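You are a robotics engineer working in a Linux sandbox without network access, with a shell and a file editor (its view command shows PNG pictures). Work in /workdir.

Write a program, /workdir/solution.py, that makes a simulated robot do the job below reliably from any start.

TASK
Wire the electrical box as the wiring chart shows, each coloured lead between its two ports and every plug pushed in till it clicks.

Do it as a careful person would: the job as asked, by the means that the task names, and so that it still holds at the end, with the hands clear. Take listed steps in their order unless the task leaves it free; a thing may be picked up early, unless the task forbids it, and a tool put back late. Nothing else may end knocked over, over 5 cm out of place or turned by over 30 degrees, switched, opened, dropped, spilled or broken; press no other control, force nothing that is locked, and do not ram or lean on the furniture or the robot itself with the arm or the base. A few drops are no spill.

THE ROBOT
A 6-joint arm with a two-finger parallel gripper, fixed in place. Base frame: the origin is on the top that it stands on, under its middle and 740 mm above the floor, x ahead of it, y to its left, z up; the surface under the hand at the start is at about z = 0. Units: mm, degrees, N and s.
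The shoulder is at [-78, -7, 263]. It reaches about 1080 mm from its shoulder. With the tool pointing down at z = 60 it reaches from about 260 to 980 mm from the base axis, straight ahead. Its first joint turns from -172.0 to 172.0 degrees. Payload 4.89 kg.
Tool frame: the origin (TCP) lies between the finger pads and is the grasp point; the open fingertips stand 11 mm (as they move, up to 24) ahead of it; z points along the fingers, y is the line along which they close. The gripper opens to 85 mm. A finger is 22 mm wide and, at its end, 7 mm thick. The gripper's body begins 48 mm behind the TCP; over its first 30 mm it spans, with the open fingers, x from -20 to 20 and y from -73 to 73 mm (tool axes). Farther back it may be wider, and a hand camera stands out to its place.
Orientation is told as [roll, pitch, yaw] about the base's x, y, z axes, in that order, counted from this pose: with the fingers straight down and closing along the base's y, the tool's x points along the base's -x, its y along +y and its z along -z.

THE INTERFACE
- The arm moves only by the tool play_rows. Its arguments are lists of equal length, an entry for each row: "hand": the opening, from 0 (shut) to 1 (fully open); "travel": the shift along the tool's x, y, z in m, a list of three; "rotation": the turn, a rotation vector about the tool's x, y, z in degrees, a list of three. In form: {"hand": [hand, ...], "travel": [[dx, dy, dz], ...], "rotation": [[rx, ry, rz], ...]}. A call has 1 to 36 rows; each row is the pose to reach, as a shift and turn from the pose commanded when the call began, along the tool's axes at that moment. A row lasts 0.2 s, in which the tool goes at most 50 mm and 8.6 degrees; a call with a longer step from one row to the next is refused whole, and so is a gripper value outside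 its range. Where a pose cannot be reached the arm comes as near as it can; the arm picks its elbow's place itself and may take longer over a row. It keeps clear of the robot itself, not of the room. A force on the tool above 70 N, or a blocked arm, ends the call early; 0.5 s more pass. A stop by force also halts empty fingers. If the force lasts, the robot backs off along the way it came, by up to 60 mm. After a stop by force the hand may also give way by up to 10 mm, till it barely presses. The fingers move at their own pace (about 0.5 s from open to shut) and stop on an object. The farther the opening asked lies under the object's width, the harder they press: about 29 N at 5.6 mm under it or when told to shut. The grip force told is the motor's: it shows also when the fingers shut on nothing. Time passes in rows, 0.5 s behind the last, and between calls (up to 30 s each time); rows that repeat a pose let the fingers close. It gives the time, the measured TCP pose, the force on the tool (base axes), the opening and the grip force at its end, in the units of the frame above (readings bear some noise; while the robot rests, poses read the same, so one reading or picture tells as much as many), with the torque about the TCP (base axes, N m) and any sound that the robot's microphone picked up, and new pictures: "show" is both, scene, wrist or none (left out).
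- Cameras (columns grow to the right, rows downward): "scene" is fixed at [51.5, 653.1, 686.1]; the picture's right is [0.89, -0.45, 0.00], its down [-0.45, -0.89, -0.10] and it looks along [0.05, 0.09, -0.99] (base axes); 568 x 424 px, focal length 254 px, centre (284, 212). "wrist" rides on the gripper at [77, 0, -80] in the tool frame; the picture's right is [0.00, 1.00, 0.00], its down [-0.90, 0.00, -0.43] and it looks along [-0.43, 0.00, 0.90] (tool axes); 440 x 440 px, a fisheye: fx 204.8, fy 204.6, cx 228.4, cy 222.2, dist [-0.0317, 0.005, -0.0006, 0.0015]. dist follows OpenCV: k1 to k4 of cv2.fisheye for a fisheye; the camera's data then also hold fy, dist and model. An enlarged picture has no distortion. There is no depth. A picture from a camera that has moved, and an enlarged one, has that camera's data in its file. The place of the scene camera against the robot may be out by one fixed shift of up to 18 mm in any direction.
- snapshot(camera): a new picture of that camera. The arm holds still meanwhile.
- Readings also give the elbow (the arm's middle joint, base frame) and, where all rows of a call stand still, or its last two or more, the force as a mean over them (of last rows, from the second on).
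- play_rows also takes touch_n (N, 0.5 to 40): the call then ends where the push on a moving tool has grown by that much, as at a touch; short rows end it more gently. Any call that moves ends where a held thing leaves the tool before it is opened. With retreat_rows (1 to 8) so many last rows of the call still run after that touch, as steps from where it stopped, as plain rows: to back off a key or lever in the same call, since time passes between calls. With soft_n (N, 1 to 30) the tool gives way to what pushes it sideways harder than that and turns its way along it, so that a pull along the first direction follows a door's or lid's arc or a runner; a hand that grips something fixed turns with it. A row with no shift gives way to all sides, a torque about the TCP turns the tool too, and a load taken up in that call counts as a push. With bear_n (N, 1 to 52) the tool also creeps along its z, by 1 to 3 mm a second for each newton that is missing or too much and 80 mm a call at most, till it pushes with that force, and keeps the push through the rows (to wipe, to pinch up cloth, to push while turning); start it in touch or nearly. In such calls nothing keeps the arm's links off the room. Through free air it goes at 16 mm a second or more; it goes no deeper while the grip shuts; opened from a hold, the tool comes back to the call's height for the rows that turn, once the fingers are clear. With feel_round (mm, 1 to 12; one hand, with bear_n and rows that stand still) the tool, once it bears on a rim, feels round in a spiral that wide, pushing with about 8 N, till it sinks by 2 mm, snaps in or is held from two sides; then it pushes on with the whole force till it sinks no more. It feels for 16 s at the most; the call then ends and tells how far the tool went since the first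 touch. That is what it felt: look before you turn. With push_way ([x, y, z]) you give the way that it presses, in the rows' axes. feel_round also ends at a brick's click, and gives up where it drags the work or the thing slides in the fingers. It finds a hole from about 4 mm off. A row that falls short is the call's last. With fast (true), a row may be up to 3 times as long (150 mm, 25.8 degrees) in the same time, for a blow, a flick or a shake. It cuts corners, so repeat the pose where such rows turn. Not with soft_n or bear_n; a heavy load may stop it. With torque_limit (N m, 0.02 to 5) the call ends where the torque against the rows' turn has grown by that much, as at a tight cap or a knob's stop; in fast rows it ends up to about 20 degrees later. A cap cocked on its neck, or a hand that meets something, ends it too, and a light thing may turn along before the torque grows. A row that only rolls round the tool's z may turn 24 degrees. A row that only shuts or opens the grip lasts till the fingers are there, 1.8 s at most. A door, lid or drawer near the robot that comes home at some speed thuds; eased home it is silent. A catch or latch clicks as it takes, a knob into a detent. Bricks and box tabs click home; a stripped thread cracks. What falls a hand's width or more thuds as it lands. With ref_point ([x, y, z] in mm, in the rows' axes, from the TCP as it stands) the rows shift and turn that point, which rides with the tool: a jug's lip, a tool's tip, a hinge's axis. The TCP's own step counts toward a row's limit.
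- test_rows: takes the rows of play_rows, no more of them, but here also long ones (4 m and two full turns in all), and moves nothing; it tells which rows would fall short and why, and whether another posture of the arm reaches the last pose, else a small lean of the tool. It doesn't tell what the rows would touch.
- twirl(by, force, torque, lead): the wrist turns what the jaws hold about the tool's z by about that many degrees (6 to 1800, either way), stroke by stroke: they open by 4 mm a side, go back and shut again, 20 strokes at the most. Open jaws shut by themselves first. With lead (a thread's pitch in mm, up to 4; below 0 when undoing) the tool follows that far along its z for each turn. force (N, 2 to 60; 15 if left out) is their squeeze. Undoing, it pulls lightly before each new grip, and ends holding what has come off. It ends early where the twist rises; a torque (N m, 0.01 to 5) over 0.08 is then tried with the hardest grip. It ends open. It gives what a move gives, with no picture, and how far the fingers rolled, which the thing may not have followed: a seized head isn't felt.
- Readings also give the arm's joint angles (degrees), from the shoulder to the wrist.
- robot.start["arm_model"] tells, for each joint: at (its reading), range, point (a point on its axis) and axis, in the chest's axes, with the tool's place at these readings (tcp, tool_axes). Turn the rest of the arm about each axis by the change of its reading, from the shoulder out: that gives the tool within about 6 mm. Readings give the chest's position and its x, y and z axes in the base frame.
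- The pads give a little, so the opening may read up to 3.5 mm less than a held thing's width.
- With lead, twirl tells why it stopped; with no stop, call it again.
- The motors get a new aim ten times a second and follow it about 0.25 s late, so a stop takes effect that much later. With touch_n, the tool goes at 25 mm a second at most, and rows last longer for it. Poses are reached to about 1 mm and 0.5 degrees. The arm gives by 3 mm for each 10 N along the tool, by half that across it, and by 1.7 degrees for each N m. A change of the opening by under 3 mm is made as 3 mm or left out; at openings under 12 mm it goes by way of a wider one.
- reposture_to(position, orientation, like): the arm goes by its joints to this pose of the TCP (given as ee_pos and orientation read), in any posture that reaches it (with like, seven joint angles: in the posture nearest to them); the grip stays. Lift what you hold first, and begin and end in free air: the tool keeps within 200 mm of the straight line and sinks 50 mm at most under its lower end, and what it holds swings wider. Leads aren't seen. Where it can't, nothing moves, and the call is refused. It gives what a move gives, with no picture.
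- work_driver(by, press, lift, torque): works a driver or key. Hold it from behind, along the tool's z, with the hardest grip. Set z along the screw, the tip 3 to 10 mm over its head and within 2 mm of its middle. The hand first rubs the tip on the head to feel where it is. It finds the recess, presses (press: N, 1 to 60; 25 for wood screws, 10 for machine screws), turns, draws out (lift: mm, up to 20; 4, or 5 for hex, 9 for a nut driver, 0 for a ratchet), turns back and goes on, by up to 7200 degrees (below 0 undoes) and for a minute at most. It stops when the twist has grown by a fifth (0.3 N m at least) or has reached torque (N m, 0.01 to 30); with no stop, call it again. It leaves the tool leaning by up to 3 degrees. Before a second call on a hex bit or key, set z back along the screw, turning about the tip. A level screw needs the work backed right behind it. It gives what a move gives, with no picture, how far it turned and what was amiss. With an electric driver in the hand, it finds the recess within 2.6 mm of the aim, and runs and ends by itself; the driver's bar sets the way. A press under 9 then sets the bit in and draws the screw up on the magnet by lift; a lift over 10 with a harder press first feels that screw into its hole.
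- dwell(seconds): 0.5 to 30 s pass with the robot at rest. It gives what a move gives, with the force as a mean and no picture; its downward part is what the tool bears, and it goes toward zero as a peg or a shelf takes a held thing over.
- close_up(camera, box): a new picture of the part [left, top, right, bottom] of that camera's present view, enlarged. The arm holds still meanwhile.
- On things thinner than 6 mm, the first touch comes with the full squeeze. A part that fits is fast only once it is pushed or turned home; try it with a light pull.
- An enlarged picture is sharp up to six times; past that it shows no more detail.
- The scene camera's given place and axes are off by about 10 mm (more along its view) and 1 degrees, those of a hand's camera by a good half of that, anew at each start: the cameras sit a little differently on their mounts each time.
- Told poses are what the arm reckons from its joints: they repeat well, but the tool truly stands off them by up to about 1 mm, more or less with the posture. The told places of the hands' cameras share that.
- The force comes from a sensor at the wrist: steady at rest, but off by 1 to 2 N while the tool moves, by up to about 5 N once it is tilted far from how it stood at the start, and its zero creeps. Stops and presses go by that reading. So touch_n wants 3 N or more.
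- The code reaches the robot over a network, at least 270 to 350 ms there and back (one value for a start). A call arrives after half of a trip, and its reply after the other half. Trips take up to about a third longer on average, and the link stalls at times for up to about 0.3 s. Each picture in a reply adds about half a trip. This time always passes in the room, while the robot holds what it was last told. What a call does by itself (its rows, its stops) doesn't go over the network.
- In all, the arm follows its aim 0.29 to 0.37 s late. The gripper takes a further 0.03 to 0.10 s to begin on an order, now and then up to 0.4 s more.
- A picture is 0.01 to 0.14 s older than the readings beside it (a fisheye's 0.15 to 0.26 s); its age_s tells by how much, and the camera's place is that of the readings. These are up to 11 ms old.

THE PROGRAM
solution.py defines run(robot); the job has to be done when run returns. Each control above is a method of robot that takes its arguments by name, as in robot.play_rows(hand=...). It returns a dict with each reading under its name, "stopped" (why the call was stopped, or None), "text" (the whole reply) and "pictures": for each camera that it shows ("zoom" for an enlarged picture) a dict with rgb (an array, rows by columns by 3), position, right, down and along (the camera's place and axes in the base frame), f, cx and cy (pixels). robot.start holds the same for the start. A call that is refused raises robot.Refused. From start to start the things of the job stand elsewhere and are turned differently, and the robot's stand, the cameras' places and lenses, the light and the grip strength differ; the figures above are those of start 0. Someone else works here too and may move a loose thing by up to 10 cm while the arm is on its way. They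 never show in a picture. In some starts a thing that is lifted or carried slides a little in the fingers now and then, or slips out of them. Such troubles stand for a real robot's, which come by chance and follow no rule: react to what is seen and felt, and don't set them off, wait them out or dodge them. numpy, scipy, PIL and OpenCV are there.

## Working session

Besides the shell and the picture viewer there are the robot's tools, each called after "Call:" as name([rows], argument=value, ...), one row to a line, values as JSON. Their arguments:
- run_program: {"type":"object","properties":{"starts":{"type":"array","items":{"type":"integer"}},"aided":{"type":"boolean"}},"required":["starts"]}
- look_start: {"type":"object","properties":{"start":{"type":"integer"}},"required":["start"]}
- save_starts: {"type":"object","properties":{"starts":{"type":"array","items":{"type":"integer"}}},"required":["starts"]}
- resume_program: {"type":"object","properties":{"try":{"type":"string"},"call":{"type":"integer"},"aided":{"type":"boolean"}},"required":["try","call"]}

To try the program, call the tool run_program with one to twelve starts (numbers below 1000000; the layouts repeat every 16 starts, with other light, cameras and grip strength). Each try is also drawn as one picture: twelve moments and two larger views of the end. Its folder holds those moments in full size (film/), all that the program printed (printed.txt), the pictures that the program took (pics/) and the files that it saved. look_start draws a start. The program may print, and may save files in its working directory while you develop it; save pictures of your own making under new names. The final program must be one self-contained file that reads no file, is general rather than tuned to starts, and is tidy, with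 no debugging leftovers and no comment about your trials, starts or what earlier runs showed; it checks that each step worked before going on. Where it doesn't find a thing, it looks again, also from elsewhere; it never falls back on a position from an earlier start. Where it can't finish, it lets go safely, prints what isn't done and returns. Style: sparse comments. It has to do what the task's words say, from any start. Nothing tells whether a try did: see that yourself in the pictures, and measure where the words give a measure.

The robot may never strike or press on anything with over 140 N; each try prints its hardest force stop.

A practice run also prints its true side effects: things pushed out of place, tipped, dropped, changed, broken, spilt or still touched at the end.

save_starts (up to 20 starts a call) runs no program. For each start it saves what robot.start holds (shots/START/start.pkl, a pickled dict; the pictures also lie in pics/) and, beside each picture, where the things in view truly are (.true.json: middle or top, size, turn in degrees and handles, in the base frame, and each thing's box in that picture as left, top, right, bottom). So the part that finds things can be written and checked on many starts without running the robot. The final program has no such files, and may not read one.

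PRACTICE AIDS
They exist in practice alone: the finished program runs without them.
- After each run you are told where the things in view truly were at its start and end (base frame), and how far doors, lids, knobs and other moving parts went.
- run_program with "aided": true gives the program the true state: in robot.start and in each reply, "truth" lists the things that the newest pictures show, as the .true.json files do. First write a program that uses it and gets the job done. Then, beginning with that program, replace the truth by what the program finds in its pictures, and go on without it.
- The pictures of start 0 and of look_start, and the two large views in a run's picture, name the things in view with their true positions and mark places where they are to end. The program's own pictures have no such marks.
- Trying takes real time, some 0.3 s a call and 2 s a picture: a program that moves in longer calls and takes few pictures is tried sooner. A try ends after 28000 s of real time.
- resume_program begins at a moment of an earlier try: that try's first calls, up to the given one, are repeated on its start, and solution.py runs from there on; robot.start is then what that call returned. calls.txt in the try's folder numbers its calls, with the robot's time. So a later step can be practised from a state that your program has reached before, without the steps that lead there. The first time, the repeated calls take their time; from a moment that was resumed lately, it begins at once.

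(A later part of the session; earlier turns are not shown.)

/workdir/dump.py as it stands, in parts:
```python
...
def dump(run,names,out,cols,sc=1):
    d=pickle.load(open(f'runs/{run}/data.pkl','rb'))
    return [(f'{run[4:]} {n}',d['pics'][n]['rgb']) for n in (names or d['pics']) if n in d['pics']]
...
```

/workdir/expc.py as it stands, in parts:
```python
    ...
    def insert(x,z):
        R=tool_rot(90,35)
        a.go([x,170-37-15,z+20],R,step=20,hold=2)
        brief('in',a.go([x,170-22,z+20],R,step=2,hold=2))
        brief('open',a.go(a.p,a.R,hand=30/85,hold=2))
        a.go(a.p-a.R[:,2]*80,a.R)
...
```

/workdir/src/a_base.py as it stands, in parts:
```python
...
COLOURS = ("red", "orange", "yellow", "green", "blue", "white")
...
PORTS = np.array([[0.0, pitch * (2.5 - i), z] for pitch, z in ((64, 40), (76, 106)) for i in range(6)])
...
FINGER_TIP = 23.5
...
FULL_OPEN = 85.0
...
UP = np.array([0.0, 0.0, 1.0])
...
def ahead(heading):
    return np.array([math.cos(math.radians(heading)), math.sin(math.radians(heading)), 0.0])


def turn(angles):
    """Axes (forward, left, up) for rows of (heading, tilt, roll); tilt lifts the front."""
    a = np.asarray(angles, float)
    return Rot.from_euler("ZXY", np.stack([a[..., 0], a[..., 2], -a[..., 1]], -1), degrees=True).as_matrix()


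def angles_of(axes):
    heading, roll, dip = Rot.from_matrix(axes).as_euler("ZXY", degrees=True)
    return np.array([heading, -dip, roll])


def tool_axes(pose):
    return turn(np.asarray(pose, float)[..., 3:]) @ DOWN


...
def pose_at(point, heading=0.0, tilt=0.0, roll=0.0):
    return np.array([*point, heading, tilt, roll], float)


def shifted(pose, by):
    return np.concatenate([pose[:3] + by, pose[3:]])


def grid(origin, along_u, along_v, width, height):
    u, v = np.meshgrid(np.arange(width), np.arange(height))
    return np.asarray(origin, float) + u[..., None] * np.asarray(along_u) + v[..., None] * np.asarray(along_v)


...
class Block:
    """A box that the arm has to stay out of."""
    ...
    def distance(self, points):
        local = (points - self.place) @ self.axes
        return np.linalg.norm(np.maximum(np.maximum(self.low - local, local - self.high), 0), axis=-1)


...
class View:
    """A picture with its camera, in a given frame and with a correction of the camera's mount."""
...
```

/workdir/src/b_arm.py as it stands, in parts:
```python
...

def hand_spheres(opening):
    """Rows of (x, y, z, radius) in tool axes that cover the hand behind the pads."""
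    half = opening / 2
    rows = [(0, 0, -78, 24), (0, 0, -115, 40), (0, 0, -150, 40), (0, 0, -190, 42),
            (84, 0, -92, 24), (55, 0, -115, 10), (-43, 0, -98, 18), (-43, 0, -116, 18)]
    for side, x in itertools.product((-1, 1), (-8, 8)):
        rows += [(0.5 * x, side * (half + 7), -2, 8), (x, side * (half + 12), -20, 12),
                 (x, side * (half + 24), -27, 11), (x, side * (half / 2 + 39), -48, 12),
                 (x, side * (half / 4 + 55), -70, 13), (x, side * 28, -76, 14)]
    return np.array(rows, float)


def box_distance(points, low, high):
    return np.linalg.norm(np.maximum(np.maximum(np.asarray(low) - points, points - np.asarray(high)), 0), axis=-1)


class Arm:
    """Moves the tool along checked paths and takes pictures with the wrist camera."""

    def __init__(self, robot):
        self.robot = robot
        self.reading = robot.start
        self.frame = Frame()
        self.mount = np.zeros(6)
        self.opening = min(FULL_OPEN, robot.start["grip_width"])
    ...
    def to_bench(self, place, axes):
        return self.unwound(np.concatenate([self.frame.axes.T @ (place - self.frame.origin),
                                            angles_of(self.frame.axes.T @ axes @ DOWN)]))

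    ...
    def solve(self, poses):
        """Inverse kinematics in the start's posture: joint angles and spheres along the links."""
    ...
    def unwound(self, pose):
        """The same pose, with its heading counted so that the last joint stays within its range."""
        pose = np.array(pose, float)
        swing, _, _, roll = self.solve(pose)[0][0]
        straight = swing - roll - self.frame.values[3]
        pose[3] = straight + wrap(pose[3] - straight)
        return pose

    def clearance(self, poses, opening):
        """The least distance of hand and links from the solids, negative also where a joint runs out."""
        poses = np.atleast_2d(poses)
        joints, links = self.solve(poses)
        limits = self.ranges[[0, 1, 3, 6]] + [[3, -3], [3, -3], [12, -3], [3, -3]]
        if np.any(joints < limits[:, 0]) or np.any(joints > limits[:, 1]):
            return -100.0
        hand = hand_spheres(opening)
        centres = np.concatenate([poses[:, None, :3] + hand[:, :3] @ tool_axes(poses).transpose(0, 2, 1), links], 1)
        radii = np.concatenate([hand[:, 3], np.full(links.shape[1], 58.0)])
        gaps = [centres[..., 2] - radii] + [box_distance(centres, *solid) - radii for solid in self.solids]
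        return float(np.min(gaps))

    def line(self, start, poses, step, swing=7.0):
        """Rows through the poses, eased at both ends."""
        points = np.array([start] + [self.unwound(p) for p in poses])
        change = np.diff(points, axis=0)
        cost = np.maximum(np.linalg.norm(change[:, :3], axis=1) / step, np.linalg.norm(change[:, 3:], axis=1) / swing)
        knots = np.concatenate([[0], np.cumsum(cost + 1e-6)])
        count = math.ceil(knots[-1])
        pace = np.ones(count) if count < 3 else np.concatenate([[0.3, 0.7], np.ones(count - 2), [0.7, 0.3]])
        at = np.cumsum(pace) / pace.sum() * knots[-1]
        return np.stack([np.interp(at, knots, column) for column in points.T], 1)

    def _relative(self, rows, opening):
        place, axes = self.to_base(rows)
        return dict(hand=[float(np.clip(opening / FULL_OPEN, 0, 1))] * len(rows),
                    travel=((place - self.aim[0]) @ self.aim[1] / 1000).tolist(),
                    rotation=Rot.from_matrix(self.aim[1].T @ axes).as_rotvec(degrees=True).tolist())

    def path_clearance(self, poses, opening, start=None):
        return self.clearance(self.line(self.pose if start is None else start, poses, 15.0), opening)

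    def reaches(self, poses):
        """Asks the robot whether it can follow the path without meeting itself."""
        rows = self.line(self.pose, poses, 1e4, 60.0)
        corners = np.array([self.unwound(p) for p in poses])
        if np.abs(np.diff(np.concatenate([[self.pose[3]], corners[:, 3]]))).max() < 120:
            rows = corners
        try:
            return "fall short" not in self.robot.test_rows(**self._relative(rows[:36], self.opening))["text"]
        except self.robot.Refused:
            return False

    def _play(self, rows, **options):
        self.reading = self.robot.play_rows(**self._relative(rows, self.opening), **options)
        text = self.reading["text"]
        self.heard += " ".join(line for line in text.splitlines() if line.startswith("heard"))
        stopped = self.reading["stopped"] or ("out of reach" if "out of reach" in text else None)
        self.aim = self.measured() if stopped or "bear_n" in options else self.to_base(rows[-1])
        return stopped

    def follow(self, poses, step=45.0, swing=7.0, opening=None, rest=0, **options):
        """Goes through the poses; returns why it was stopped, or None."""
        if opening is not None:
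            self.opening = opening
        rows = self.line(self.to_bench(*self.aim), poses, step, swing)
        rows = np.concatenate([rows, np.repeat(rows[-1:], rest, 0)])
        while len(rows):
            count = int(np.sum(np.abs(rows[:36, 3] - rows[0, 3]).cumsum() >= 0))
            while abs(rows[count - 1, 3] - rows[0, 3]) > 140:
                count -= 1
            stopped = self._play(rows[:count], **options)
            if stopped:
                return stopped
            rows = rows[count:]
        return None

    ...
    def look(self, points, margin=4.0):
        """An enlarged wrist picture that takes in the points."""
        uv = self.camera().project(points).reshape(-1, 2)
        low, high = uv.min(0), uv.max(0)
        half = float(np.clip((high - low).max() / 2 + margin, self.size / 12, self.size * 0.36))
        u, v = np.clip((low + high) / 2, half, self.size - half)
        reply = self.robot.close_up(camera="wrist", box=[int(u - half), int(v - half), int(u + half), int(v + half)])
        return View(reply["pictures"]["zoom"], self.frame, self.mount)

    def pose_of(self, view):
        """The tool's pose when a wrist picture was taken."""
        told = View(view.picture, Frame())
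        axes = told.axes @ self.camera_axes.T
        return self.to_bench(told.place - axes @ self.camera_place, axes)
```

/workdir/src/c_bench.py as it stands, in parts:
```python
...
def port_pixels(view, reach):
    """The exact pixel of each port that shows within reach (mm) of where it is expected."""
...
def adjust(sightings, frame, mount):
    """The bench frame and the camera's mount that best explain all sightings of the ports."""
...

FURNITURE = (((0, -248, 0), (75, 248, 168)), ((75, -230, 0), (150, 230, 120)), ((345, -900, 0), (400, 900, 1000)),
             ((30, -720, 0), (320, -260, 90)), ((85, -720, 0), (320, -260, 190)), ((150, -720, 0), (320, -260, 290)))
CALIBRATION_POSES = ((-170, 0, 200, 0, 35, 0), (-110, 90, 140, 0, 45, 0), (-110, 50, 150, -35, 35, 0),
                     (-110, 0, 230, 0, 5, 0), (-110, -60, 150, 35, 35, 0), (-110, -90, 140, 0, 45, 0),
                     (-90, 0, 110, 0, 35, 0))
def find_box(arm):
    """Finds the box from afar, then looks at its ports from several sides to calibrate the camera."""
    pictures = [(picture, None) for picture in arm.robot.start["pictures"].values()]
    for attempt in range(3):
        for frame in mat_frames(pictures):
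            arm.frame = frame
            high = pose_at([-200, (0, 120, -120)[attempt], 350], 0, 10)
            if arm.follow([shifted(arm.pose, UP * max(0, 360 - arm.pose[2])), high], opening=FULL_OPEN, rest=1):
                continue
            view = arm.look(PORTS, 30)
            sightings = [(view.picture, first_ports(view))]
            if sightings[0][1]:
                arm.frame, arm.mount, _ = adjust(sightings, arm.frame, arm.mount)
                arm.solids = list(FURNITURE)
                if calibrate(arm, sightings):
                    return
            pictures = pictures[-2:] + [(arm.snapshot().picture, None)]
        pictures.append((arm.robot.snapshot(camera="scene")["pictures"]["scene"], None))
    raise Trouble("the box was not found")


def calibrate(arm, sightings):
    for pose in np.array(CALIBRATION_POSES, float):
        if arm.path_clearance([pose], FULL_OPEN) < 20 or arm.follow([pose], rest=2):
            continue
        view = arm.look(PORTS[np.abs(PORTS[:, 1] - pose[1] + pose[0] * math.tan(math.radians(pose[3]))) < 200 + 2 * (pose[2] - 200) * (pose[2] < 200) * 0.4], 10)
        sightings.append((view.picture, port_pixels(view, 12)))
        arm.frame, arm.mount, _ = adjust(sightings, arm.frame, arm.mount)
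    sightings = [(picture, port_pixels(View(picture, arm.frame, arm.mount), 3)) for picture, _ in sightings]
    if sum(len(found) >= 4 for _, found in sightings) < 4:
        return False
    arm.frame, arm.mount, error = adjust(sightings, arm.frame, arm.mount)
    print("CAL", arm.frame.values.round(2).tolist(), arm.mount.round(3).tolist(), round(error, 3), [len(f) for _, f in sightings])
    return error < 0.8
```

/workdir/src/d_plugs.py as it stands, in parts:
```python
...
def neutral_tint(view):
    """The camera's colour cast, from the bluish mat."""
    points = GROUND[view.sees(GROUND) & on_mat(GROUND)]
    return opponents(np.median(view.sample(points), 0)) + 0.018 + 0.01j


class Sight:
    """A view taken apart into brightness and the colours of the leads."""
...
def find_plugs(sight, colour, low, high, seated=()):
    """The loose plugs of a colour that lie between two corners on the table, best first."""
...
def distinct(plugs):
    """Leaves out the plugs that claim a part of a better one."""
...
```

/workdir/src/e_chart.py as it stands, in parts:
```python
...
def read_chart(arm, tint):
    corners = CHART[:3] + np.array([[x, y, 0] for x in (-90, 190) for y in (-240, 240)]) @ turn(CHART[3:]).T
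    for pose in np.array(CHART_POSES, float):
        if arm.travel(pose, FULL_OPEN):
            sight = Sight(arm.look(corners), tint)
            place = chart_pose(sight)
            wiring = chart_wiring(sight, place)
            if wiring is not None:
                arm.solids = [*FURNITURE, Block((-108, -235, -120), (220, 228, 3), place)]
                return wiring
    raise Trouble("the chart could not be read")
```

View /workdir/v/t.png

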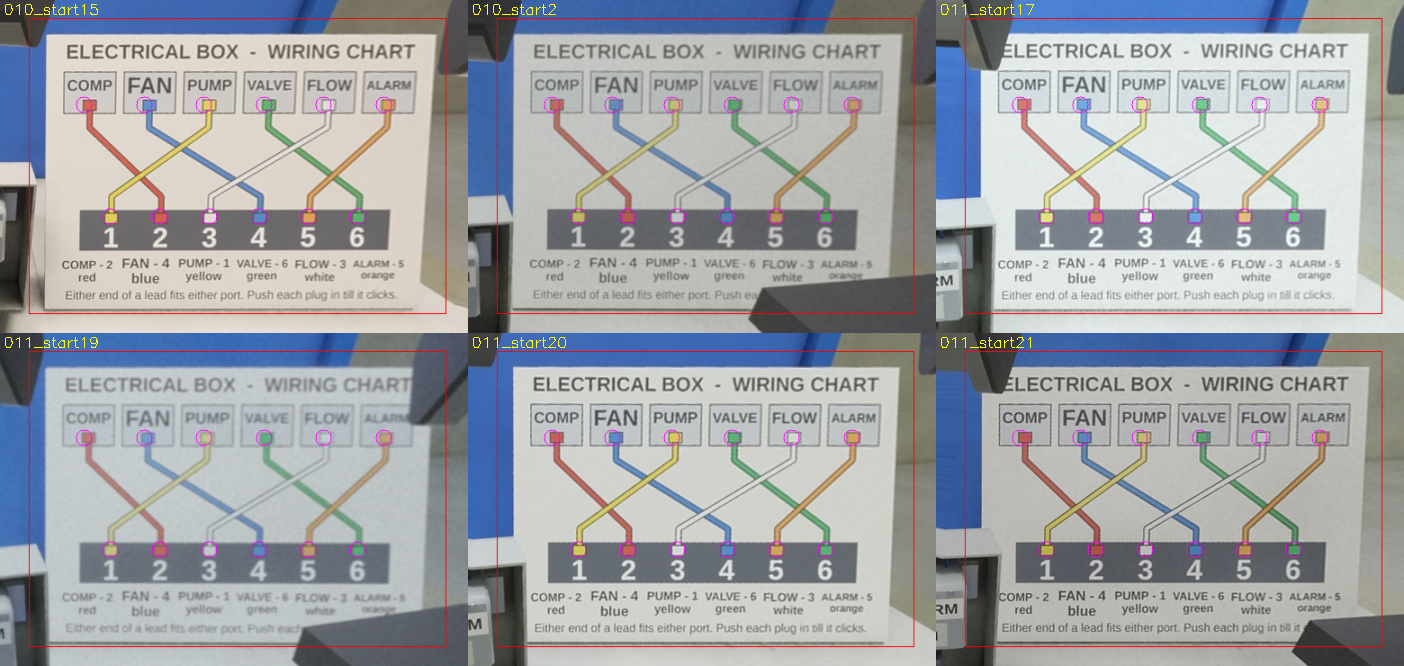

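```bash
cd /workdir && python3 - <<'E'
s=open('src/a_base.py').read()
s=s.replace('''def grid(origin''','''def compose(pose, local):
    axes = turn(pose[3:])
    return np.concatenate([pose[:3] + axes @ local[:3], angles_of(axes @ turn(local[3:]))])


def inverse(pose):
    axes = turn(pose[3:]).T
    return np.concatenate([-axes @ pose[:3], angles_of(axes)])


def raised(pose, height):
    return shifted(pose, UP * max(0.0, height - pose[2]))


def grid(origin''')
open('src/a_base.py','w').write(s)

s=open('src/b_arm.py').read()
a=s.index('def box_distance'); b=s.index('class Arm')
s=s[:a]+s[b:]
a=s.index('    def clearance'); b=s.index('    def line')
s=s[:a]+'''    def within_joints(self, poses):
        joints = self.solve(poses)[0]
        limits = self.ranges[[0, 1, 3, 6]] + [[2, -2], [2, -2], [10, 0], [2, -2]]
        return bool(np.all(joints > limits[:, 0]) and np.all(joints < limits[:, 1]))

    def clearance(self, poses, opening, tips=False):
        """The least distance of the links and the hand, with or without its fingertips, from table and solids."""
        poses = np.atleast_2d(poses)
        links, hand = self.solve(poses)[1], hand_spheres(opening)
        if tips:
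            hand = np.concatenate([hand, [(x, y * (opening / 2 + 3), 18, 7) for x in (-6, 6) for y in (-1, 1)]])
        centres = np.concatenate([poses[:, None, :3] + hand[:, :3] @ tool_axes(poses).transpose(0, 2, 1), links], 1)
        radii = np.concatenate([hand[:, 3], np.full(links.shape[1], 58.0)])
        return float(np.min([centres[..., 2] - radii] + [solid.distance(centres) - radii for solid in self.solids]))

'''+s[b:]
a=s.index('    def path_clearance'); b=s.index('    def _play')
s=s[:a]+'''    def reaches(self, poses):
        """Asks the robot whether it can go through the poses without meeting itself."""
        if not self.within_joints(poses):
            return False
        rows = [self.to_bench(*self.aim)]
        for pose in poses:
            change = self.unwound(pose) - rows[-1]
            parts = 1 + int(abs(change[3]) // 80)
            rows += [rows[-1] + change * (k + 1) / parts for k in range(parts)]
        try:
            return "fall short" not in self.robot.test_rows(**self._relative(np.array(rows[1:]), self.opening))["text"]
        except self.robot.Refused:
            return False

    def route(self, goal, opening, then=(), heights=(150, 230, 90, 300)):
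        """A clear way to a pose over the leads, from where further poses can be reached too; or None."""
        start = self.to_bench(*self.aim)
        margin = min(12.0, self.clearance([start, goal], opening, True) - 1.0)
        if not self.within_joints([goal, *then]) or self.clearance(goal, opening, True) < 5:
            return None
        ways = [[raised(start, height), raised(goal, height), goal] for height in heights]
        ways.insert(0 if np.linalg.norm(goal[:3] - start[:3]) < 60 else 1, [goal])
        ways += [[raised(start, 150), HOME, raised(goal, 150), goal], [HOME, goal]]
        clear = (way for way in ways if self.clearance(self.line(start, way, 15.0), opening, True) > margin)
        return next((way for way in itertools.islice(clear, 4) if self.reaches([*way, *then])), None)

    def travel(self, goal, opening, **options):
        way = self.route(goal, opening, **options)
        return way is not None and not self.follow(way, opening=opening, rest=2)

'''+s[b:]
s=s.replace("            count = int(np.sum(np.abs(rows[:36, 3] - rows[0, 3]).cumsum() >= 0))\n","            count = min(36, len(rows))\n")
s=s.replace('''def hand_spheres''','''HOME = np.array([-170.0, 0.0, 220.0, 0.0, 10.0, 0.0])


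def hand_spheres''')
s=s.replace('''        half = float(np.clip((high - low).max() / 2 + margin, self.size / 12, self.size * 0.36))
        u, v = np.clip((low + high) / 2, half, self.size - half)
''','''        half = float(np.clip((high - low).max() / 2 + margin, self.size / 12, self.size * 0.3))
        u, v = np.clip((low + high) / 2, half, self.size - half)
''')
a=s.index('\n    def pose_of')
s=s[:a]
open('src/b_arm.py','w').write(s)

s=open('src/c_bench.py').read()
a=s.index('FURNITURE = '); b=s.index('CALIBRATION_POSES')
s=s[:a]+'''FURNITURE = (Block((0, -248, 0), (75, 248, 168)), Block((75, -230, 0), (150, 230, 120)),
             Block((345, -900, 0), (400, 900, 1000)))
CHART_ROOM = Block((-110, -260, -200), (230, 260, 70), (125, -480, 95, -7, 57, 0))
'''+s[b:]
s=s.replace("arm.solids = list(FURNITURE)","arm.solids = [*FURNITURE, CHART_ROOM]")
s=s.replace("[shifted(arm.pose, UP * max(0, 360 - arm.pose[2])), high]","[raised(arm.pose, 360), high]")
a=s.index('def calibrate')
s=s[:a]+'''def calibrate(arm, sightings):
    for pose in np.array(CALIBRATION_POSES, float):
        if arm.clearance(arm.line(arm.pose, [pose], 15.0), FULL_OPEN, True) < 20 or arm.follow([pose], rest=2):
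            continue
        facing = pose[1] - pose[0] * math.tan(math.radians(pose[3]))
        view = arm.look(PORTS[np.abs(PORTS[:, 1] - facing) < min(200, 40 + 0.8 * pose[2])], 10)
        sightings.append((view.picture, port_pixels(view, 12)))
        arm.frame, arm.mount, _ = adjust(sightings, arm.frame, arm.mount)
    sightings = [(picture, port_pixels(View(picture, arm.frame, arm.mount), 3)) for picture, _ in sightings]
    if sum(len(found) >= 4 for _, found in sightings) < 4:
        return False
    arm.frame, arm.mount, error = adjust(sightings, arm.frame, arm.mount)
    log("CAL", arm.frame.values, arm.mount, error)
    return error < 0.8
'''
open('src/c_bench.py','w').write(s)
s=open('src/e_chart.py').read()
s=s.replace("Block((-108, -235, -120), (220, 228, 3), place)","Block((-108, -222, -120), (212, 220, 3), place)")
open('src/e_chart.py','w').write(s)
E
cat > src/z_debug.py <<'E'


import pickle as _pk
_n = [0]
def log(*a):
    def f(x):
        if isinstance(x, Plug): return f"<{COLOURS[x.colour]} {f(x.pose)} {x.score:.2f}>"
        if isinstance(x, np.ndarray): return "[" + " ".join(f(v) for v in x.tolist()) + "]"
        if isinstance(x, (list, tuple)): return "(" + " ".join(f(v) for v in x) + ")"
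        if isinstance(x, (float, np.floating)): return f"{x:.2f}" if abs(x) < 2 else f"{x:.1f}"
        return str(x)
    with open("log.txt", "a") as o: print(f"{_arm[0].reading['time']:.0f}s" if _arm else "", *[f(x) for x in a], file=o)
_arm = []
_init = Arm.__init__
def _new(self, robot):
    _init(self, robot); _arm.append(self)
Arm.__init__ = _new
_look = Arm.look
def _keep(self, *a, **k):
    v = _look(self, *a, **k); _n[0] += 1
    _pk.dump(dict(picture=v.picture, frame=self.frame.values, mount=self.mount, pose=self.pose, time=self.reading["time"]), open(f"look{_n[0]:03d}.pkl", "wb"))
    v.number = _n[0]
    return v
Arm.look = _keep
E
cat > src/x_t.py <<'E'

def grasp_pose(plug, tilt, roll=0, flip=0, along=-1.5, low=1.5):
    pose = pose_at([0,0,0], plug.heading+flip, tilt, roll)
    axes = tool_axes(pose)
    tip = plug.place*[1,1,0] + ahead(plug.heading)*along + ahead(pose[3])*0.1*tilt + UP*(low + 11*abs(axes[2,0]) + 18*abs(axes[2,1]))
    return shifted(pose, tip - FINGER_TIP*axes[:,2])

def run(robot):
    arm = Arm(robot)
    find_box(arm)
    log(arm.travel(pose_at([-93,0,350]),85))
    views=[arm.look(np.array([[x,y+d,0] for x in (-340,40) for d in (-165,165)])) for y in (300,0,-300)]
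    tint=neutral_tint(views[1])
    al=[]
    for v,y in zip(views,(300,0,-300)):
        S=Sight(v,tint)
        for c in range(6): al+=find_plugs(S,c,(-335,y-165),(45,y+165))
    al=[p for p in distinct(al)]
    log([[p.score for p in al if p.colour==c][:3] for c in range(6)])
    log(read_chart(arm,tint).ravel(), arm.solids[-1].place, arm.pose)
    arm.travel(HOME,28)
    log('base',(arm.base-arm.frame.origin)@arm.frame.axes)
    for c in (3,5):
        for p in [p for p in al if p.colour==c][:2]:
            ok=[]
            for tilt,roll,flip in [(35,0,0),(25,0,0),(15,0,0),(0,0,0),(-15,0,0),(-30,0,0),(0,10,0),(0,-10,0),(0,0,180),(20,0,180),(-20,0,180)]:
                g=grasp_pose(p,tilt,roll,flip); pre=shifted(g,UP*45)
                cl=arm.clearance([g,pre],28); wj=arm.within_joints([g,pre])
                r=wj and arm.reaches([raised(g,100),pre,g])
                r2=wj and not r and arm.reaches([g])
                ok.append(f"{tilt}/{roll}/{flip}:{'Y' if r else 'y' if r2 else 'n' if wj else 'J'}{cl:.0f}")
                if len(ok)==1: j=arm.solve(g)[0][0]
                if r and cl>8 and len(ok)==1: break
            log(p,j,*ok)
E
cat > mk.sh <<'E'
cat src/[a-h]_*.py ${1:+src/$1.py} src/z_debug.py > solution.py && python3 -c "import ast;ast.parse(open('solution.py').read())" && python3 -m pyflakes solution.py 2>/dev/null | head
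E
sh mk.sh x_t
```

```text
(no output)
```

Call:
run_program(starts=[24,25,26,27,28,29,30,34,35])

```text
start 24: the program crashed; ended at 49 s after 33 calls; force stops 0; side effects: none; picture: runs/013_start24/film.png
truly, at the start (base frame, mm): green lead middle [52.0, 857.0, 3.0]; green plug middle [147.0, 909.0, 7.0], turned -75.0 degrees; green plug middle [160.0, 859.0, 7.0], turned -75.0 degrees; red lead middle [-19.0, 781.0, 3.0]; red plug middle [87.0, 797.0, 7.0], turned -96.0 degrees; red plug middle [82.0, 745.0, 7.0], turned -96.0 degrees; orange lead middle [89.0, 573.0, 3.0]; orange plug middle [195.0, 566.0, 7.0], turned -106.0 degrees; orange plug middle [180.0, 516.0, 7.0], turned -106.0 degrees; yellow lead middle [101.0, 448.0, 4.0]; yellow plug middle [195.0, 435.0, 7.0], turned -115.0 degrees; yellow plug middle [173.0, 387.0, 7.0], turned -115.0 degrees; blue lead middle [-41.0, 523.0, 3.0]; blue plug middle [66.0, 537.0, 7.0], turned -97.0 degrees; blue plug middle [60.0, 485.0, 7.0], turned -97.0 degrees; white lead middle [-83.0, 395.0, 3.0]
truly, at the end (base frame, mm): green lead middle [52.0, 857.0, 3.0]; green plug middle [147.0, 909.0, 7.0], turned -75.0 degrees; green plug middle [160.0, 859.0, 7.0], turned -75.0 degrees; red lead middle [-19.0, 781.0, 3.0]; red plug middle [87.0, 797.0, 7.0], turned -96.0 degrees; red plug middle [82.0, 745.0, 7.0], turned -96.0 degrees; orange lead middle [89.0, 573.0, 3.0]; orange plug middle [195.0, 566.0, 7.0], turned -106.0 degrees; orange plug middle [180.0, 516.0, 7.0], turned -106.0 degrees; yellow lead middle [101.0, 448.0, 4.0]; yellow plug middle [195.0, 435.0, 7.0], turned -115.0 degrees; yellow plug middle [173.0, 387.0, 7.0], turned -115.0 degrees; blue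 lead middle [-41.0, 523.0, 3.0]; blue plug middle [66.0, 537.0, 7.0], turned -97.0 degrees; blue plug middle [60.0, 485.0, 7.0], turned -97.0 degrees; white lead middle [-83.0, 395.0, 3.0]
Traceback (most recent call last):
  File "solution.py", line 794, in run
    log(read_chart(arm,tint).ravel(), arm.solids[-1].place, arm.pose)
        ~~~~~~~~~~^^^^^^^^^^
  File "solution.py", line 774, in read_chart
    raise Trouble("the chart could not be read")
<run_path>.Trouble: the chart could not be read

start 25: the program ran to its end; ended at 45 s after 30 calls; force stops 0; side effects: none; picture: runs/013_start25/film.png
truly, at the start (base frame, mm): green lead middle [581.0, 489.0, 3.0]; green plug middle [662.0, 422.0, 7.0], turned -139.0 degrees; green plug middle [623.0, 388.0, 7.0], turned -139.0 degrees; red lead middle [476.0, 576.0, 3.0]; red plug middle [534.0, 485.0, 7.0], turned -162.0 degrees; red plug middle [484.0, 469.0, 7.0], turned -162.0 degrees; orange lead middle [418.0, 374.0, 3.0]; orange plug middle [525.0, 368.0, 7.0], turned -107.0 degrees; orange plug middle [509.0, 319.0, 7.0], turned -107.0 degrees; yellow lead middle [330.0, 229.0, 3.0]; yellow plug middle [407.0, 155.0, 7.0], turned -148.0 degrees; yellow plug middle [363.0, 127.0, 7.0], turned -148.0 degrees; blue lead middle [406.0, 278.0, 3.0]; blue plug middle [509.0, 247.0, 7.0], turned -121.0 degrees; blue plug middle [482.0, 202.0, 7.0], turned -121.0 degrees; white lead middle [118.0, 280.0, 2.0]
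truly, at the end (base frame, mm): green lead middle [581.0, 489.0, 3.0]; green plug middle [662.0, 422.0, 7.0], turned -139.0 degrees; green plug middle [623.0, 388.0, 7.0], turned -139.0 degrees; red lead middle [476.0, 576.0, 3.0]; red plug middle [534.0, 485.0, 7.0], turned -162.0 degrees; red plug middle [484.0, 469.0, 7.0], turned -162.0 degrees; orange lead middle [418.0, 374.0, 3.0]; orange plug middle [525.0, 368.0, 7.0], turned -107.0 degrees; orange plug middle [509.0, 319.0, 7.0], turned -107.0 degrees; yellow lead middle [330.0, 229.0, 3.0]; yellow plug middle [407.0, 155.0, 7.0], turned -148.0 degrees; yellow plug middle [363.0, 127.0, 7.0], turned -148.0 degrees; blue lead middle [406.0, 278.0, 3.0]; blue plug middle [509.0, 247.0, 7.0], turned -121.0 degrees; blue plug middle [482.0, 202.0, 7.0], turned -121.0 degrees; white lead middle [118.0, 280.0, 2.0]

start 26: the program ran to its end; ended at 46 s after 30 calls; force stops 0; side effects: none; picture: runs/013_start26/film.png
truly, at the start (base frame, mm): green lead middle [557.0, -617.0, 3.0]; green plug middle [509.0, -713.0, 7.0], turned 140.0 degrees; green plug middle [470.0, -679.0, 7.0], turned 140.0 degrees; red lead middle [632.0, -415.0, 3.0]; red plug middle [571.0, -503.0, 7.0], turned 131.0 degrees; red plug middle [537.0, -463.0, 7.0], turned 131.0 degrees; orange lead middle [522.0, -501.0, 3.0]; orange plug middle [478.0, -601.0, 7.0], turned 136.0 degrees; orange plug middle [440.0, -565.0, 7.0], turned 136.0 degrees; yellow lead middle [377.0, -399.0, 3.0]; yellow plug middle [327.0, -493.0, 7.0], turned 138.0 degrees; yellow plug middle [288.0, -459.0, 7.0], turned 138.0 degrees; blue lead middle [255.0, -306.0, 3.0]; blue plug middle [208.0, -388.0, 7.0], turned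 153.0 degrees; blue plug middle [161.0, -365.0, 7.0], turned 153.0 degrees; white lead middle [333.0, -160.0, 3.0]
truly, at the end (base frame, mm): green lead middle [557.0, -617.0, 3.0]; green plug middle [509.0, -713.0, 7.0], turned 140.0 degrees; green plug middle [470.0, -679.0, 7.0], turned 140.0 degrees; red lead middle [632.0, -415.0, 3.0]; red plug middle [571.0, -503.0, 7.0], turned 131.0 degrees; red plug middle [537.0, -463.0, 7.0], turned 131.0 degrees; orange lead middle [522.0, -501.0, 3.0]; orange plug middle [478.0, -601.0, 7.0], turned 136.0 degrees; orange plug middle [440.0, -565.0, 7.0], turned 136.0 degrees; yellow lead middle [377.0, -399.0, 3.0]; yellow plug middle [327.0, -493.0, 7.0], turned 138.0 degrees; yellow plug middle [288.0, -459.0, 7.0], turned 138.0 degrees; blue lead middle [255.0, -306.0, 3.0]; blue plug middle [208.0, -388.0, 7.0], turned 153.0 degrees; blue plug middle [161.0, -365.0, 7.0], turned 153.0 degrees; white lead middle [333.0, -160.0, 3.0]

start 27: the program crashed; ended at 52 s after 33 calls; force stops 0; side effects: none; picture: runs/013_start27/film.png
truly, at the start (base frame, mm): green lead middle [623.0, -752.0, 3.0]; green plug middle [532.0, -809.0, 7.0], turned 108.0 degrees; green plug middle [516.0, -760.0, 7.0], turned 108.0 degrees; red lead middle [528.0, -660.0, 3.0]; red plug middle [444.0, -727.0, 7.0], turned 114.0 degrees; red plug middle [423.0, -679.0, 7.0], turned 114.0 degrees; orange lead middle [397.0, -516.0, 3.0]; orange plug middle [396.0, -624.0, 7.0], turned 164.0 degrees; orange plug middle [343.0, -609.0, 7.0], turned 165.0 degrees; yellow lead middle [411.0, -501.0, 6.0]; yellow plug middle [312.0, -544.0, 7.0], turned 99.0 degrees; yellow plug middle [304.0, -492.0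, 7.0], turned 100.0 degrees; blue lead middle [267.0, -334.0, 3.0]; blue plug middle [224.0, -433.0, 7.0], turned 142.0 degrees; blue plug middle [183.0, -401.0, 7.0], turned 144.0 degrees; white lead middle [289.0, -248.0, 4.0]
truly, at the end (base frame, mm): green lead middle [623.0, -752.0, 3.0]; green plug middle [532.0, -809.0, 7.0], turned 108.0 degrees; green plug middle [516.0, -760.0, 7.0], turned 108.0 degrees; red lead middle [528.0, -660.0, 3.0]; red plug middle [444.0, -727.0, 7.0], turned 114.0 degrees; red plug middle [423.0, -679.0, 7.0], turned 114.0 degrees; orange lead middle [397.0, -516.0, 3.0]; orange plug middle [396.0, -624.0, 7.0], turned 164.0 degrees; orange plug middle [343.0, -609.0, 7.0], turned 165.0 degrees; yellow lead middle [411.0, -501.0, 6.0]; yellow plug middle [312.0, -544.0, 7.0], turned 99.0 degrees; yellow plug middle [304.0, -492.0, 7.0], turned 100.0 degrees; blue lead middle [267.0, -334.0, 3.0]; blue plug middle [224.0, -433.0, 7.0], turned 142.0 degrees; blue plug middle [183.0, -401.0, 7.0], turned 144.0 degrees; white lead middle [289.0, -248.0, 4.0]
Traceback (most recent call last):
  File "solution.py", line 794, in run
    log(read_chart(arm,tint).ravel(), arm.solids[-1].place, arm.pose)
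        ~~~~~~~~~~^^^^^^^^^^
  File "solution.py", line 774, in read_chart
    raise Trouble("the chart could not be read")
<run_path>.Trouble: the chart could not be read

start 28: the program ran to its end; ended at 53 s after 43 calls; force stops 0; side effects: none; picture: runs/013_start28/film.png
truly, at the start (base frame, mm): green lead middle [964.0, -69.0, 3.0]; green plug middle [965.0, -177.0, 7.0], turned 167.0 degrees; green plug middle [915.0, -165.0, 7.0], turned 167.0 degrees; red lead middle [864.0, -18.0, 3.0]; red plug middle [840.0, -123.0, 7.0], turned 153.0 degrees; red plug middle [794.0, -99.0, 7.0], turned 153.0 degrees; orange lead middle [701.0, -13.0, 3.0]; orange plug middle [695.0, -120.0, 7.0], turned 163.0 degrees; orange plug middle [646.0, -105.0, 7.0], turned 163.0 degrees; yellow lead middle [609.0, -97.0, 8.0]; yellow plug middle [654.0, -192.0, 7.0], turned -167.0 degrees; yellow plug middle [603.0, -203.0, 7.0], turned -167.0 degrees; blue lead middle [485.0, -44.0, 3.0]; blue plug middle [504.0, -150.0, 7.0], turned 176.0 degrees; blue plug middle [452.0, -147.0, 7.0], turned 176.0 degrees; white lead middle [336.0, -75.0, 3.0]
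truly, at the end (base frame, mm): green lead middle [964.0, -69.0, 3.0]; green plug middle [965.0, -177.0, 7.0], turned 167.0 degrees; green plug middle [915.0, -165.0, 7.0], turned 167.0 degrees; red lead middle [864.0, -18.0, 3.0]; red plug middle [840.0, -123.0, 7.0], turned 153.0 degrees; red plug middle [794.0, -99.0, 7.0], turned 153.0 degrees; orange lead middle [701.0, -13.0, 3.0]; orange plug middle [695.0, -120.0, 7.0], turned 163.0 degrees; orange plug middle [646.0, -105.0, 7.0], turned 163.0 degrees; yellow lead middle [609.0, -97.0, 8.0]; yellow plug middle [654.0, -192.0, 7.0], turned -167.0 degrees; yellow plug middle [603.0, -203.0, 7.0], turned -167.0 degrees; blue lead middle [485.0, -44.0, 3.0]; blue plug middle [504.0, -150.0, 7.0], turned 176.0 degrees; blue plug middle [452.0, -147.0, 7.0], turned 176.0 degrees; white lead middle [336.0, -75.0, 3.0]

start 29: the program ran to its end; ended at 53 s after 50 calls; force stops 0; side effects: none; picture: runs/013_start29/film.png
truly, at the start (base frame, mm): green lead middle [-9.0, 888.0, 3.0]; green plug middle [92.0, 925.0, 7.0], turned -84.0 degrees; green plug middle [98.0, 874.0, 7.0], turned -83.0 degrees; red lead middle [77.0, 725.0, 3.0]; red plug middle [184.0, 722.0, 7.0], turned -106.0 degrees; red plug middle [170.0, 672.0, 7.0], turned -106.0 degrees; orange lead middle [74.0, 584.0, 4.0]; orange plug middle [177.0, 591.0, 7.0], turned -95.0 degrees; orange plug middle [172.0, 539.0, 7.0], turned -95.0 degrees; yellow lead middle [-21.0, 607.0, 3.0]; yellow plug middle [83.0, 583.0, 7.0], turned -117.0 degrees; yellow plug middle [59.0, 537.0, 7.0], turned -117.0 degrees; blue lead middle [-2.0, 451.0, 3.0]; blue plug middle [104.0, 472.0, 7.0], turned -92.0 degrees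; blue plug middle [101.0, 420.0, 7.0], turned -92.0 degrees; white lead middle [37.0, 297.0, 3.0]
truly, at the end (base frame, mm): green lead middle [-9.0, 888.0, 3.0]; green plug middle [92.0, 925.0, 7.0], turned -84.0 degrees; green plug middle [98.0, 874.0, 7.0], turned -83.0 degrees; red lead middle [77.0, 725.0, 3.0]; red plug middle [184.0, 722.0, 7.0], turned -106.0 degrees; red plug middle [170.0, 672.0, 7.0], turned -106.0 degrees; orange lead middle [74.0, 584.0, 4.0]; orange plug middle [177.0, 591.0, 7.0], turned -95.0 degrees; orange plug middle [172.0, 539.0, 7.0], turned -95.0 degrees; yellow lead middle [-21.0, 607.0, 3.0]; yellow plug middle [83.0, 583.0, 7.0], turned -117.0 degrees; yellow plug middle [59.0, 537.0, 7.0], turned -117.0 degrees; blue lead middle [-2.0, 451.0, 3.0]; blue plug middle [104.0, 472.0, 7.0], turned -92.0 degrees; blue plug middle [101.0, 420.0, 7.0], turned -92.0 degrees; white lead middle [37.0, 297.0, 3.0]

start 30: the program ran to its end; ended at 55 s after 41 calls; force stops 0; side effects: none; picture: runs/013_start30/film.png
truly, at the start (base frame, mm): green lead middle [455.0, -178.0, 3.0]; green plug middle [456.0, -70.0, 7.0], turned -15.0 degrees; green plug middle [507.0, -84.0, 7.0], turned -15.0 degrees; red lead middle [450.0, -286.0, 4.0]; red plug middle [457.0, -179.0, 7.0], turned -18.0 degrees; red plug middle [507.0, -196.0, 7.0], turned -18.0 degrees; orange lead middle [669.0, -171.0, 4.0]; orange plug middle [617.0, -77.0, 7.0], turned 16.0 degrees; orange plug middle [667.0, -64.0, 7.0], turned 16.0 degrees; yellow lead middle [750.0, -170.0, 9.0]; yellow plug middle [761.0, -67.0, 7.0], turned -18.0 degrees; yellow plug middle [811.0, -83.0, 7.0], turned -18.0 degrees; blue lead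 middle [695.0, -242.0, 3.0]; blue plug middle [725.0, -139.0, 7.0], turned -31.0 degrees; blue plug middle [771.0, -165.0, 7.0], turned -30.0 degrees; white lead middle [1004.0, -246.0, 3.0]
truly, at the end (base frame, mm): green lead middle [455.0, -178.0, 3.0]; green plug middle [456.0, -70.0, 7.0], turned -15.0 degrees; green plug middle [507.0, -84.0, 7.0], turned -15.0 degrees; red lead middle [450.0, -286.0, 4.0]; red plug middle [457.0, -179.0, 7.0], turned -18.0 degrees; red plug middle [507.0, -196.0, 7.0], turned -18.0 degrees; orange lead middle [669.0, -171.0, 4.0]; orange plug middle [617.0, -77.0, 7.0], turned 16.0 degrees; orange plug middle [667.0, -64.0, 7.0], turned 16.0 degrees; yellow lead middle [750.0, -170.0, 9.0]; yellow plug middle [761.0, -67.0, 7.0], turned -18.0 degrees; yellow plug middle [811.0, -83.0, 7.0], turned -18.0 degrees; blue lead middle [695.0, -242.0, 3.0]; blue plug middle [725.0, -139.0, 7.0], turned -31.0 degrees; blue plug middle [771.0, -165.0, 7.0], turned -30.0 degrees; white lead middle [1004.0, -246.0, 3.0]

start 34: the program ran to its end; ended at 51 s after 53 calls; force stops 0; side effects: none; picture: runs/013_start34/film.png
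truly, at the start (base frame, mm): green lead middle [941.0, -114.0, 3.0]; green plug middle [997.0, -206.0, 7.0], turned -163.0 degrees; green plug middle [947.0, -221.0, 7.0], turned -163.0 degrees; red lead middle [839.0, -72.0, 3.0]; red plug middle [896.0, -162.0, 7.0], turned -162.0 degrees; red plug middle [847.0, -178.0, 7.0], turned -162.0 degrees; orange lead middle [745.0, -70.0, 3.0]; orange plug middle [791.0, -167.0, 7.0], turned -168.0 degrees; orange plug middle [740.0, -177.0, 7.0], turned -168.0 degrees; yellow lead middle [567.0, -74.0, 3.0]; yellow plug middle [593.0, -178.0, 7.0], turned 180.0 degrees; yellow plug middle [541.0, -178.0, 7.0], turned 180.0 degrees; blue lead middle [321.0, -71.0, 3.0]; blue plug middle [354.0, -173.0, 7.0], turned -176.0 degrees; blue plug middle [302.0, -177.0, 7.0], turned -176.0 degrees; white lead middle [233.0, -126.0, 3.0]
truly, at the end (base frame, mm): green lead middle [941.0, -114.0, 3.0]; green plug middle [997.0, -206.0, 7.0], turned -163.0 degrees; green plug middle [947.0, -221.0, 7.0], turned -163.0 degrees; red lead middle [839.0, -72.0, 3.0]; red plug middle [896.0, -162.0, 7.0], turned -162.0 degrees; red plug middle [847.0, -178.0, 7.0], turned -162.0 degrees; orange lead middle [745.0, -70.0, 3.0]; orange plug middle [791.0, -167.0, 7.0], turned -168.0 degrees; orange plug middle [740.0, -177.0, 7.0], turned -168.0 degrees; yellow lead middle [567.0, -74.0, 3.0]; yellow plug middle [593.0, -178.0, 7.0], turned 180.0 degrees; yellow plug middle [541.0, -178.0, 7.0], turned 180.0 degrees; blue lead middle [321.0, -71.0, 3.0]; blue plug middle [354.0, -173.0, 7.0], turned -176.0 degrees; blue plug middle [302.0, -177.0, 7.0], turned -176.0 degrees; white lead middle [233.0, -126.0, 3.0]

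start 35: the program ran to its end; ended at 60 s after 53 calls; force stops 0; side effects: none; picture: runs/013_start35/film.png
truly, at the start (base frame, mm): green lead middle [913.0, -106.0, 3.0]; green plug middle [872.0, -206.0, 7.0], turned 144.0 degrees; green plug middle [830.0, -175.0, 7.0], turned 144.0 degrees; red lead middle [831.0, 21.0, 3.0]; red plug middle [811.0, -84.0, 7.0], turned 155.0 degrees; red plug middle [764.0, -62.0, 7.0], turned 155.0 degrees; orange lead middle [716.0, -39.0, 3.0]; orange plug middle [738.0, -144.0, 7.0], turned 178.0 degrees; orange plug middle [686.0, -142.0, 7.0], turned 178.0 degrees; yellow lead middle [565.0, -8.0, 3.0]; yellow plug middle [587.0, -113.0, 7.0], turned 178.0 degrees; yellow plug middle [535.0, -111.0, 7.0], turned 178.0 degrees; blue lead middle [310.0, -76.0, 3.0]; blue plug middle [392.0, -146.0, 7.0], turned -145.0 degrees; blue plug middle [349.0, -176.0, 7.0], turned -145.0 degrees; white lead middle [188.0, -131.0, 3.0]
truly, at the end (base frame, mm): green lead middle [913.0, -106.0, 3.0]; green plug middle [872.0, -206.0, 7.0], turned 144.0 degrees; green plug middle [830.0, -175.0, 7.0], turned 144.0 degrees; red lead middle [831.0, 21.0, 3.0]; red plug middle [811.0, -84.0, 7.0], turned 155.0 degrees; red plug middle [764.0, -62.0, 7.0], turned 155.0 degrees; orange lead middle [716.0, -39.0, 3.0]; orange plug middle [738.0, -144.0, 7.0], turned 178.0 degrees; orange plug middle [686.0, -142.0, 7.0], turned 178.0 degrees; yellow lead middle [565.0, -8.0, 3.0]; yellow plug middle [587.0, -113.0, 7.0], turned 178.0 degrees; yellow plug middle [535.0, -111.0, 7.0], turned 178.0 degrees; blue lead middle [310.0, -76.0, 3.0]; blue plug middle [392.0, -146.0, 7.0], turned -145.0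 degrees; blue plug middle [349.0, -176.0, 7.0], turned -145.0 degrees; white lead middle [188.0, -131.0, 3.0]
```

```bash
cd /workdir; for d in runs/013*; do echo == $d; cut -d' ' -f2- $d/log.txt | tail -n +3; done
```

```text
== runs/013_start24
((0.98 0.95) (1.12 1.06) (1.12 1.06 0.47) (1.00 0.98) (1.02 0.96) (1.10 1.09 0.66))
== runs/013_start25
((0.99 0.98) (0.96 0.94) (1.12 1.04 0.38) (1.03 1.00) (1.07 1.03) (1.10 1.10 0.69))
[1 6 4 11 0 8 5 9 3 7 2 10] [143.5 -479.0 95.0] [-150.3 -200.2 259.9 -34.8 45.2 -0.07]
base [-176.5 -507.7 262.4]
<green [-58.5 165.2 7.0 -4.3 0.00 0.00] 1.03> [36.4 51.1 90.9 84.8] 35/0/0:Y18
<green [-54.6 216.7 7.0 -4.0 0.00 0.00] 1.00> [36.7 55.7 80.3 84.8] 35/0/0:Y18
<white [-239.1 -229.8 7.0 8.1 0.00 0.00] 1.10> [60.7 31.1 151.0 99.3] 35/0/0:Y18
<white [-232.1 -281.3 7.0 7.9 0.00 0.00] 1.10> [62.3 32.0 157.9 101.4] 35/0/0:Y18
== runs/013_start26
((0.98 0.93) (1.03 0.98) (1.13 1.01) (1.05 1.05) (1.05 1.01) (1.12 1.11 0.70))
[1 6 4 11 0 8 5 9 3 7 2 10] [134.0 -471.5 95.0] [-149.7 -199.9 259.6 -35.1 44.8 0.21]
base [-212.0 -607.2 261.9]
<green [-25.2 162.0 7.0 4.7 0.00 0.00] 1.05> [-58.0 59.6 74.6 68.7] 35/0/0:Y11
<green [-30.0 213.0 7.0 5.6 0.00 0.00] 1.05> [-56.8 64.9 62.3 69.0] 35/0/0:Y13
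<white [-192.4 -328.0 7.0 -0.50 0.00 0.00] 1.12> [-45.6 34.5 154.6 89.8] 35/0/0:Y18
<white [-191.8 -276.2 7.0 -0.97 0.00 0.00] 1.11> [-45.6 33.2 146.9 90.4] 35/0/0:Y18
== runs/013_start27
((0.99 0.95) (1.06 1.00) (0.98 0.95) (1.04 0.99) (1.01 0.92) (1.06 1.02 0.60))
== runs/013_start28
((0.94 0.87) (0.89 0.60) (0.99 0.97) (0.98 0.96) (1.04 1.01) (1.09 1.07 0.54))
[1 6 4 11 0 8 5 9 3 7 2 10] [95.0 -481.0 95.0] [-149.8 -199.7 260.4 -35.0 45.0 0.00]
base [-218.9 -540.9 262.7]
<green [-60.1 315.6 7.0 -12.7 0.00 0.00] 0.98> [-9.5 75.9 34.5 94.0] 35/0/0:Y18
<green [-48.2 366.3 7.0 -12.2 0.00 0.00] 0.96> [-9.7 92.4 0.00 93.0] 35/0/0:J18 25/0/0:J20 15/0/0:J20 0/0/0:J19 -15/0/0:J20 -30/0/0:J19 0/10/0:Y18 0/-10/0:J18 0/0/180:J19 20/0/180:J20 -20/0/180:J20
<white [-52.4 -310.2 7.0 -12.7 0.00 0.00] 1.09> [-34.7 48.4 160.0 63.7] 35/0/0:n18 25/0/0:n20 15/0/0:n20 0/0/0:Y19 -15/0/0:Y3 -30/0/0:Y1 0/10/0:J18 0/-10/0:Y17 0/0/180:Y19 20/0/180:Y1 -20/0/180:n20
<white [-41.5 -259.8 7.0 -12.9 0.00 0.00] 1.07> [-30.7 40.3 152.4 68.7] 35/0/0:Y18
== runs/013_start29
((1.10 1.01) (1.08 1.08) (0.91 0.91) (1.02 1.02 0.33) (1.00 0.95) (1.11 1.07 0.55))
[1 6 4 11 0 8 5 9 3 7 2 10] [82.0 -479.5 95.0] [-169.8 -129.8 229.9 -44.9 49.9 0.13]
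base [-159.3 -599.9 262.3]
<green [-126.1 272.6 7.0 7.4 0.00 0.00] 1.02> [88.8 71.6 45.9 79.6] 35/0/0:Y18
<green [-131.9 324.4 7.0 6.9 0.00 0.00] 1.02> [89.3 84.3 18.7 80.6] 35/0/0:Y18
<white [-97.8 -244.8 7.0 19.4 0.00 0.00] 1.11> [79.7 43.3 151.5 55.1] 35/0/0:Y18
<white [-80.1 -293.6 7.0 19.8 0.00 0.00] 1.07> [73.1 52.2 158.8 47.7] 35/0/0:n18 25/0/0:y20 15/0/0:y20 0/0/0:Y19 -15/0/0:Y5 -30/0/0:Y-22 0/10/0:n18 0/-10/0:Y18 0/0/180:n-6 20/0/180:n-17 -20/0/180:n20
== runs/013_start30
((1.05 1.05) (1.08 1.02) (1.11 1.02) (1.04 1.02) (0.93 0.52 0.46) (1.08 1.08 0.69))
[1 6 4 11 0 8 5 9 3 7 2 10] [91.0 -488.5 95.0] [-199.9 -59.6 300.8 -50.1 45.0 -0.14]
base [31.1 589.7 262.9]
<green [-44.6 194.8 7.0 -15.2 0.00 0.00] 1.04> [-50.5 27.5 136.6 -130.8] 35/0/0:Y18
<green [-57.7 145.1 7.0 -15.0 0.00 0.00] 1.02> [-46.6 31.0 128.7 -126.9] 35/0/0:Y18
<white [-114.0 -362.7 7.0 9.7 0.00 0.00] 1.08> [-24.2 90.1 0.00 -129.5] 35/0/0:J18 25/0/0:J20 15/0/0:J20 0/0/0:J19 -15/0/0:J20 -30/0/0:J-10 0/10/0:J18 0/-10/0:y18 0/0/180:J19 20/0/180:J14 -20/0/180:J20
<white [-122.9 -311.5 7.0 9.4 0.00 0.00] 1.08> [-25.9 90.0 0.00 -131.0] 35/0/0:J18 25/0/0:J20 15/0/0:J20 0/0/0:Y19 -15/0/0:Y20 -30/0/0:Y-11 0/10/0:J18 0/-10/0:Y18 0/0/180:Y19 20/0/180:Y14 -20/0/180:J20
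== runs/013_start34
((0.98 0.95) (1.10 0.98) (1.09 1.09) (1.04 0.97 0.32) (0.94 0.93) (0.87 0.86 0.67))
[1 6 4 11 0 8 5 9 3 7 2 10] [136.0 -481.0 95.0] [-150.2 -200.3 260.4 -35.1 44.9 0.00]
base [-219.4 -539.8 262.8]
<green [-2.3 346.7 7.0 18.8 0.00 0.00] 1.04> [-14.3 71.8 50.0 51.5] 35/0/0:Y-21 25/0/0:Y-5 15/0/0:Y19 0/0/0:Y19 -15/0/0:J20 -30/0/0:J19 0/10/0:Y13 0/-10/0:J18 0/0/180:n19 20/0/180:J20 -20/0/180:n8
<green [-18.3 395.7 7.0 19.7 0.00 0.00] 0.97> [-12.5 80.1 31.6 52.4] 35/0/0:Y-11 25/0/0:Y-4 15/0/0:J19 0/0/0:J19 -15/0/0:J20 -30/0/0:J19 0/10/0:Y18 0/-10/0:J18 0/0/180:J19 20/0/180:J20 -20/0/180:n8
<white [9.2 -358.0 7.0 -10.0 0.00 0.00] 0.87> [-58.1 66.8 163.4 36.3] 35/0/0:J18 25/0/0:J20 15/0/0:J20 0/0/0:Y19 -15/0/0:Y20 -30/0/0:Y16 0/10/0:n18 0/-10/0:Y18 0/0/180:Y19 20/0/180:Y-11 -20/0/180:J20
<white [0.70 -409.9 7.0 -10.2 0.00 0.00] 0.86> [-75.7 101.7 167.6 20.5] 35/0/0:J18 25/0/0:J20 15/0/0:J20 0/0/0:J19 -15/0/0:n20 -30/0/0:Y18 0/10/0:J18 0/-10/0:n18 0/0/180:J19 20/0/180:J-9 -20/0/180:J20
== runs/013_start35
((1.02 0.98) (1.03 1.00) (0.94 0.91) (1.06 0.96) (0.94 0.94) (0.89 0.87 0.56))
[1 6 4 11 0 8 5 9 3 7 2 10] [157.0 -485.0 95.0] [-119.4 -270.0 200.4 -25.0 55.1 -0.17]
base [-219.3 -540.1 262.8]
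<green [-18.6 275.8 7.0 -35.2 0.00 0.00] 1.06> [-13.4 79.3 24.1 115.9] 35/0/0:Y18
<green [-49.2 234.2 7.0 -35.8 0.00 0.00] 0.96> [-12.1 69.6 44.3 118.1] 35/0/0:Y18
<white [13.6 -416.6 7.0 12.3 0.00 0.00] 0.89> [-133.2 -194.7 163.9 -49.9] 35/0/0:J-72 25/0/0:J-6 15/0/0:J20 0/0/0:n19 -15/0/0:Y20 -30/0/0:Y19 0/10/0:J18 0/-10/0:n18 0/0/180:n19 20/0/180:Y11 -20/0/180:J20
<white [2.7 -365.3 7.0 12.1 0.00 0.00] 0.87> [-83.5 111.3 167.5 -4.6] 35/0/0:J18 25/0/0:J20 15/0/0:J20 0/0/0:n19 -15/0/0:Y20 -30/0/0:Y19 0/10/0:n18 0/-10/0:Y18 0/0/180:J19 20/0/180:J20 -20/0/180:J20
```

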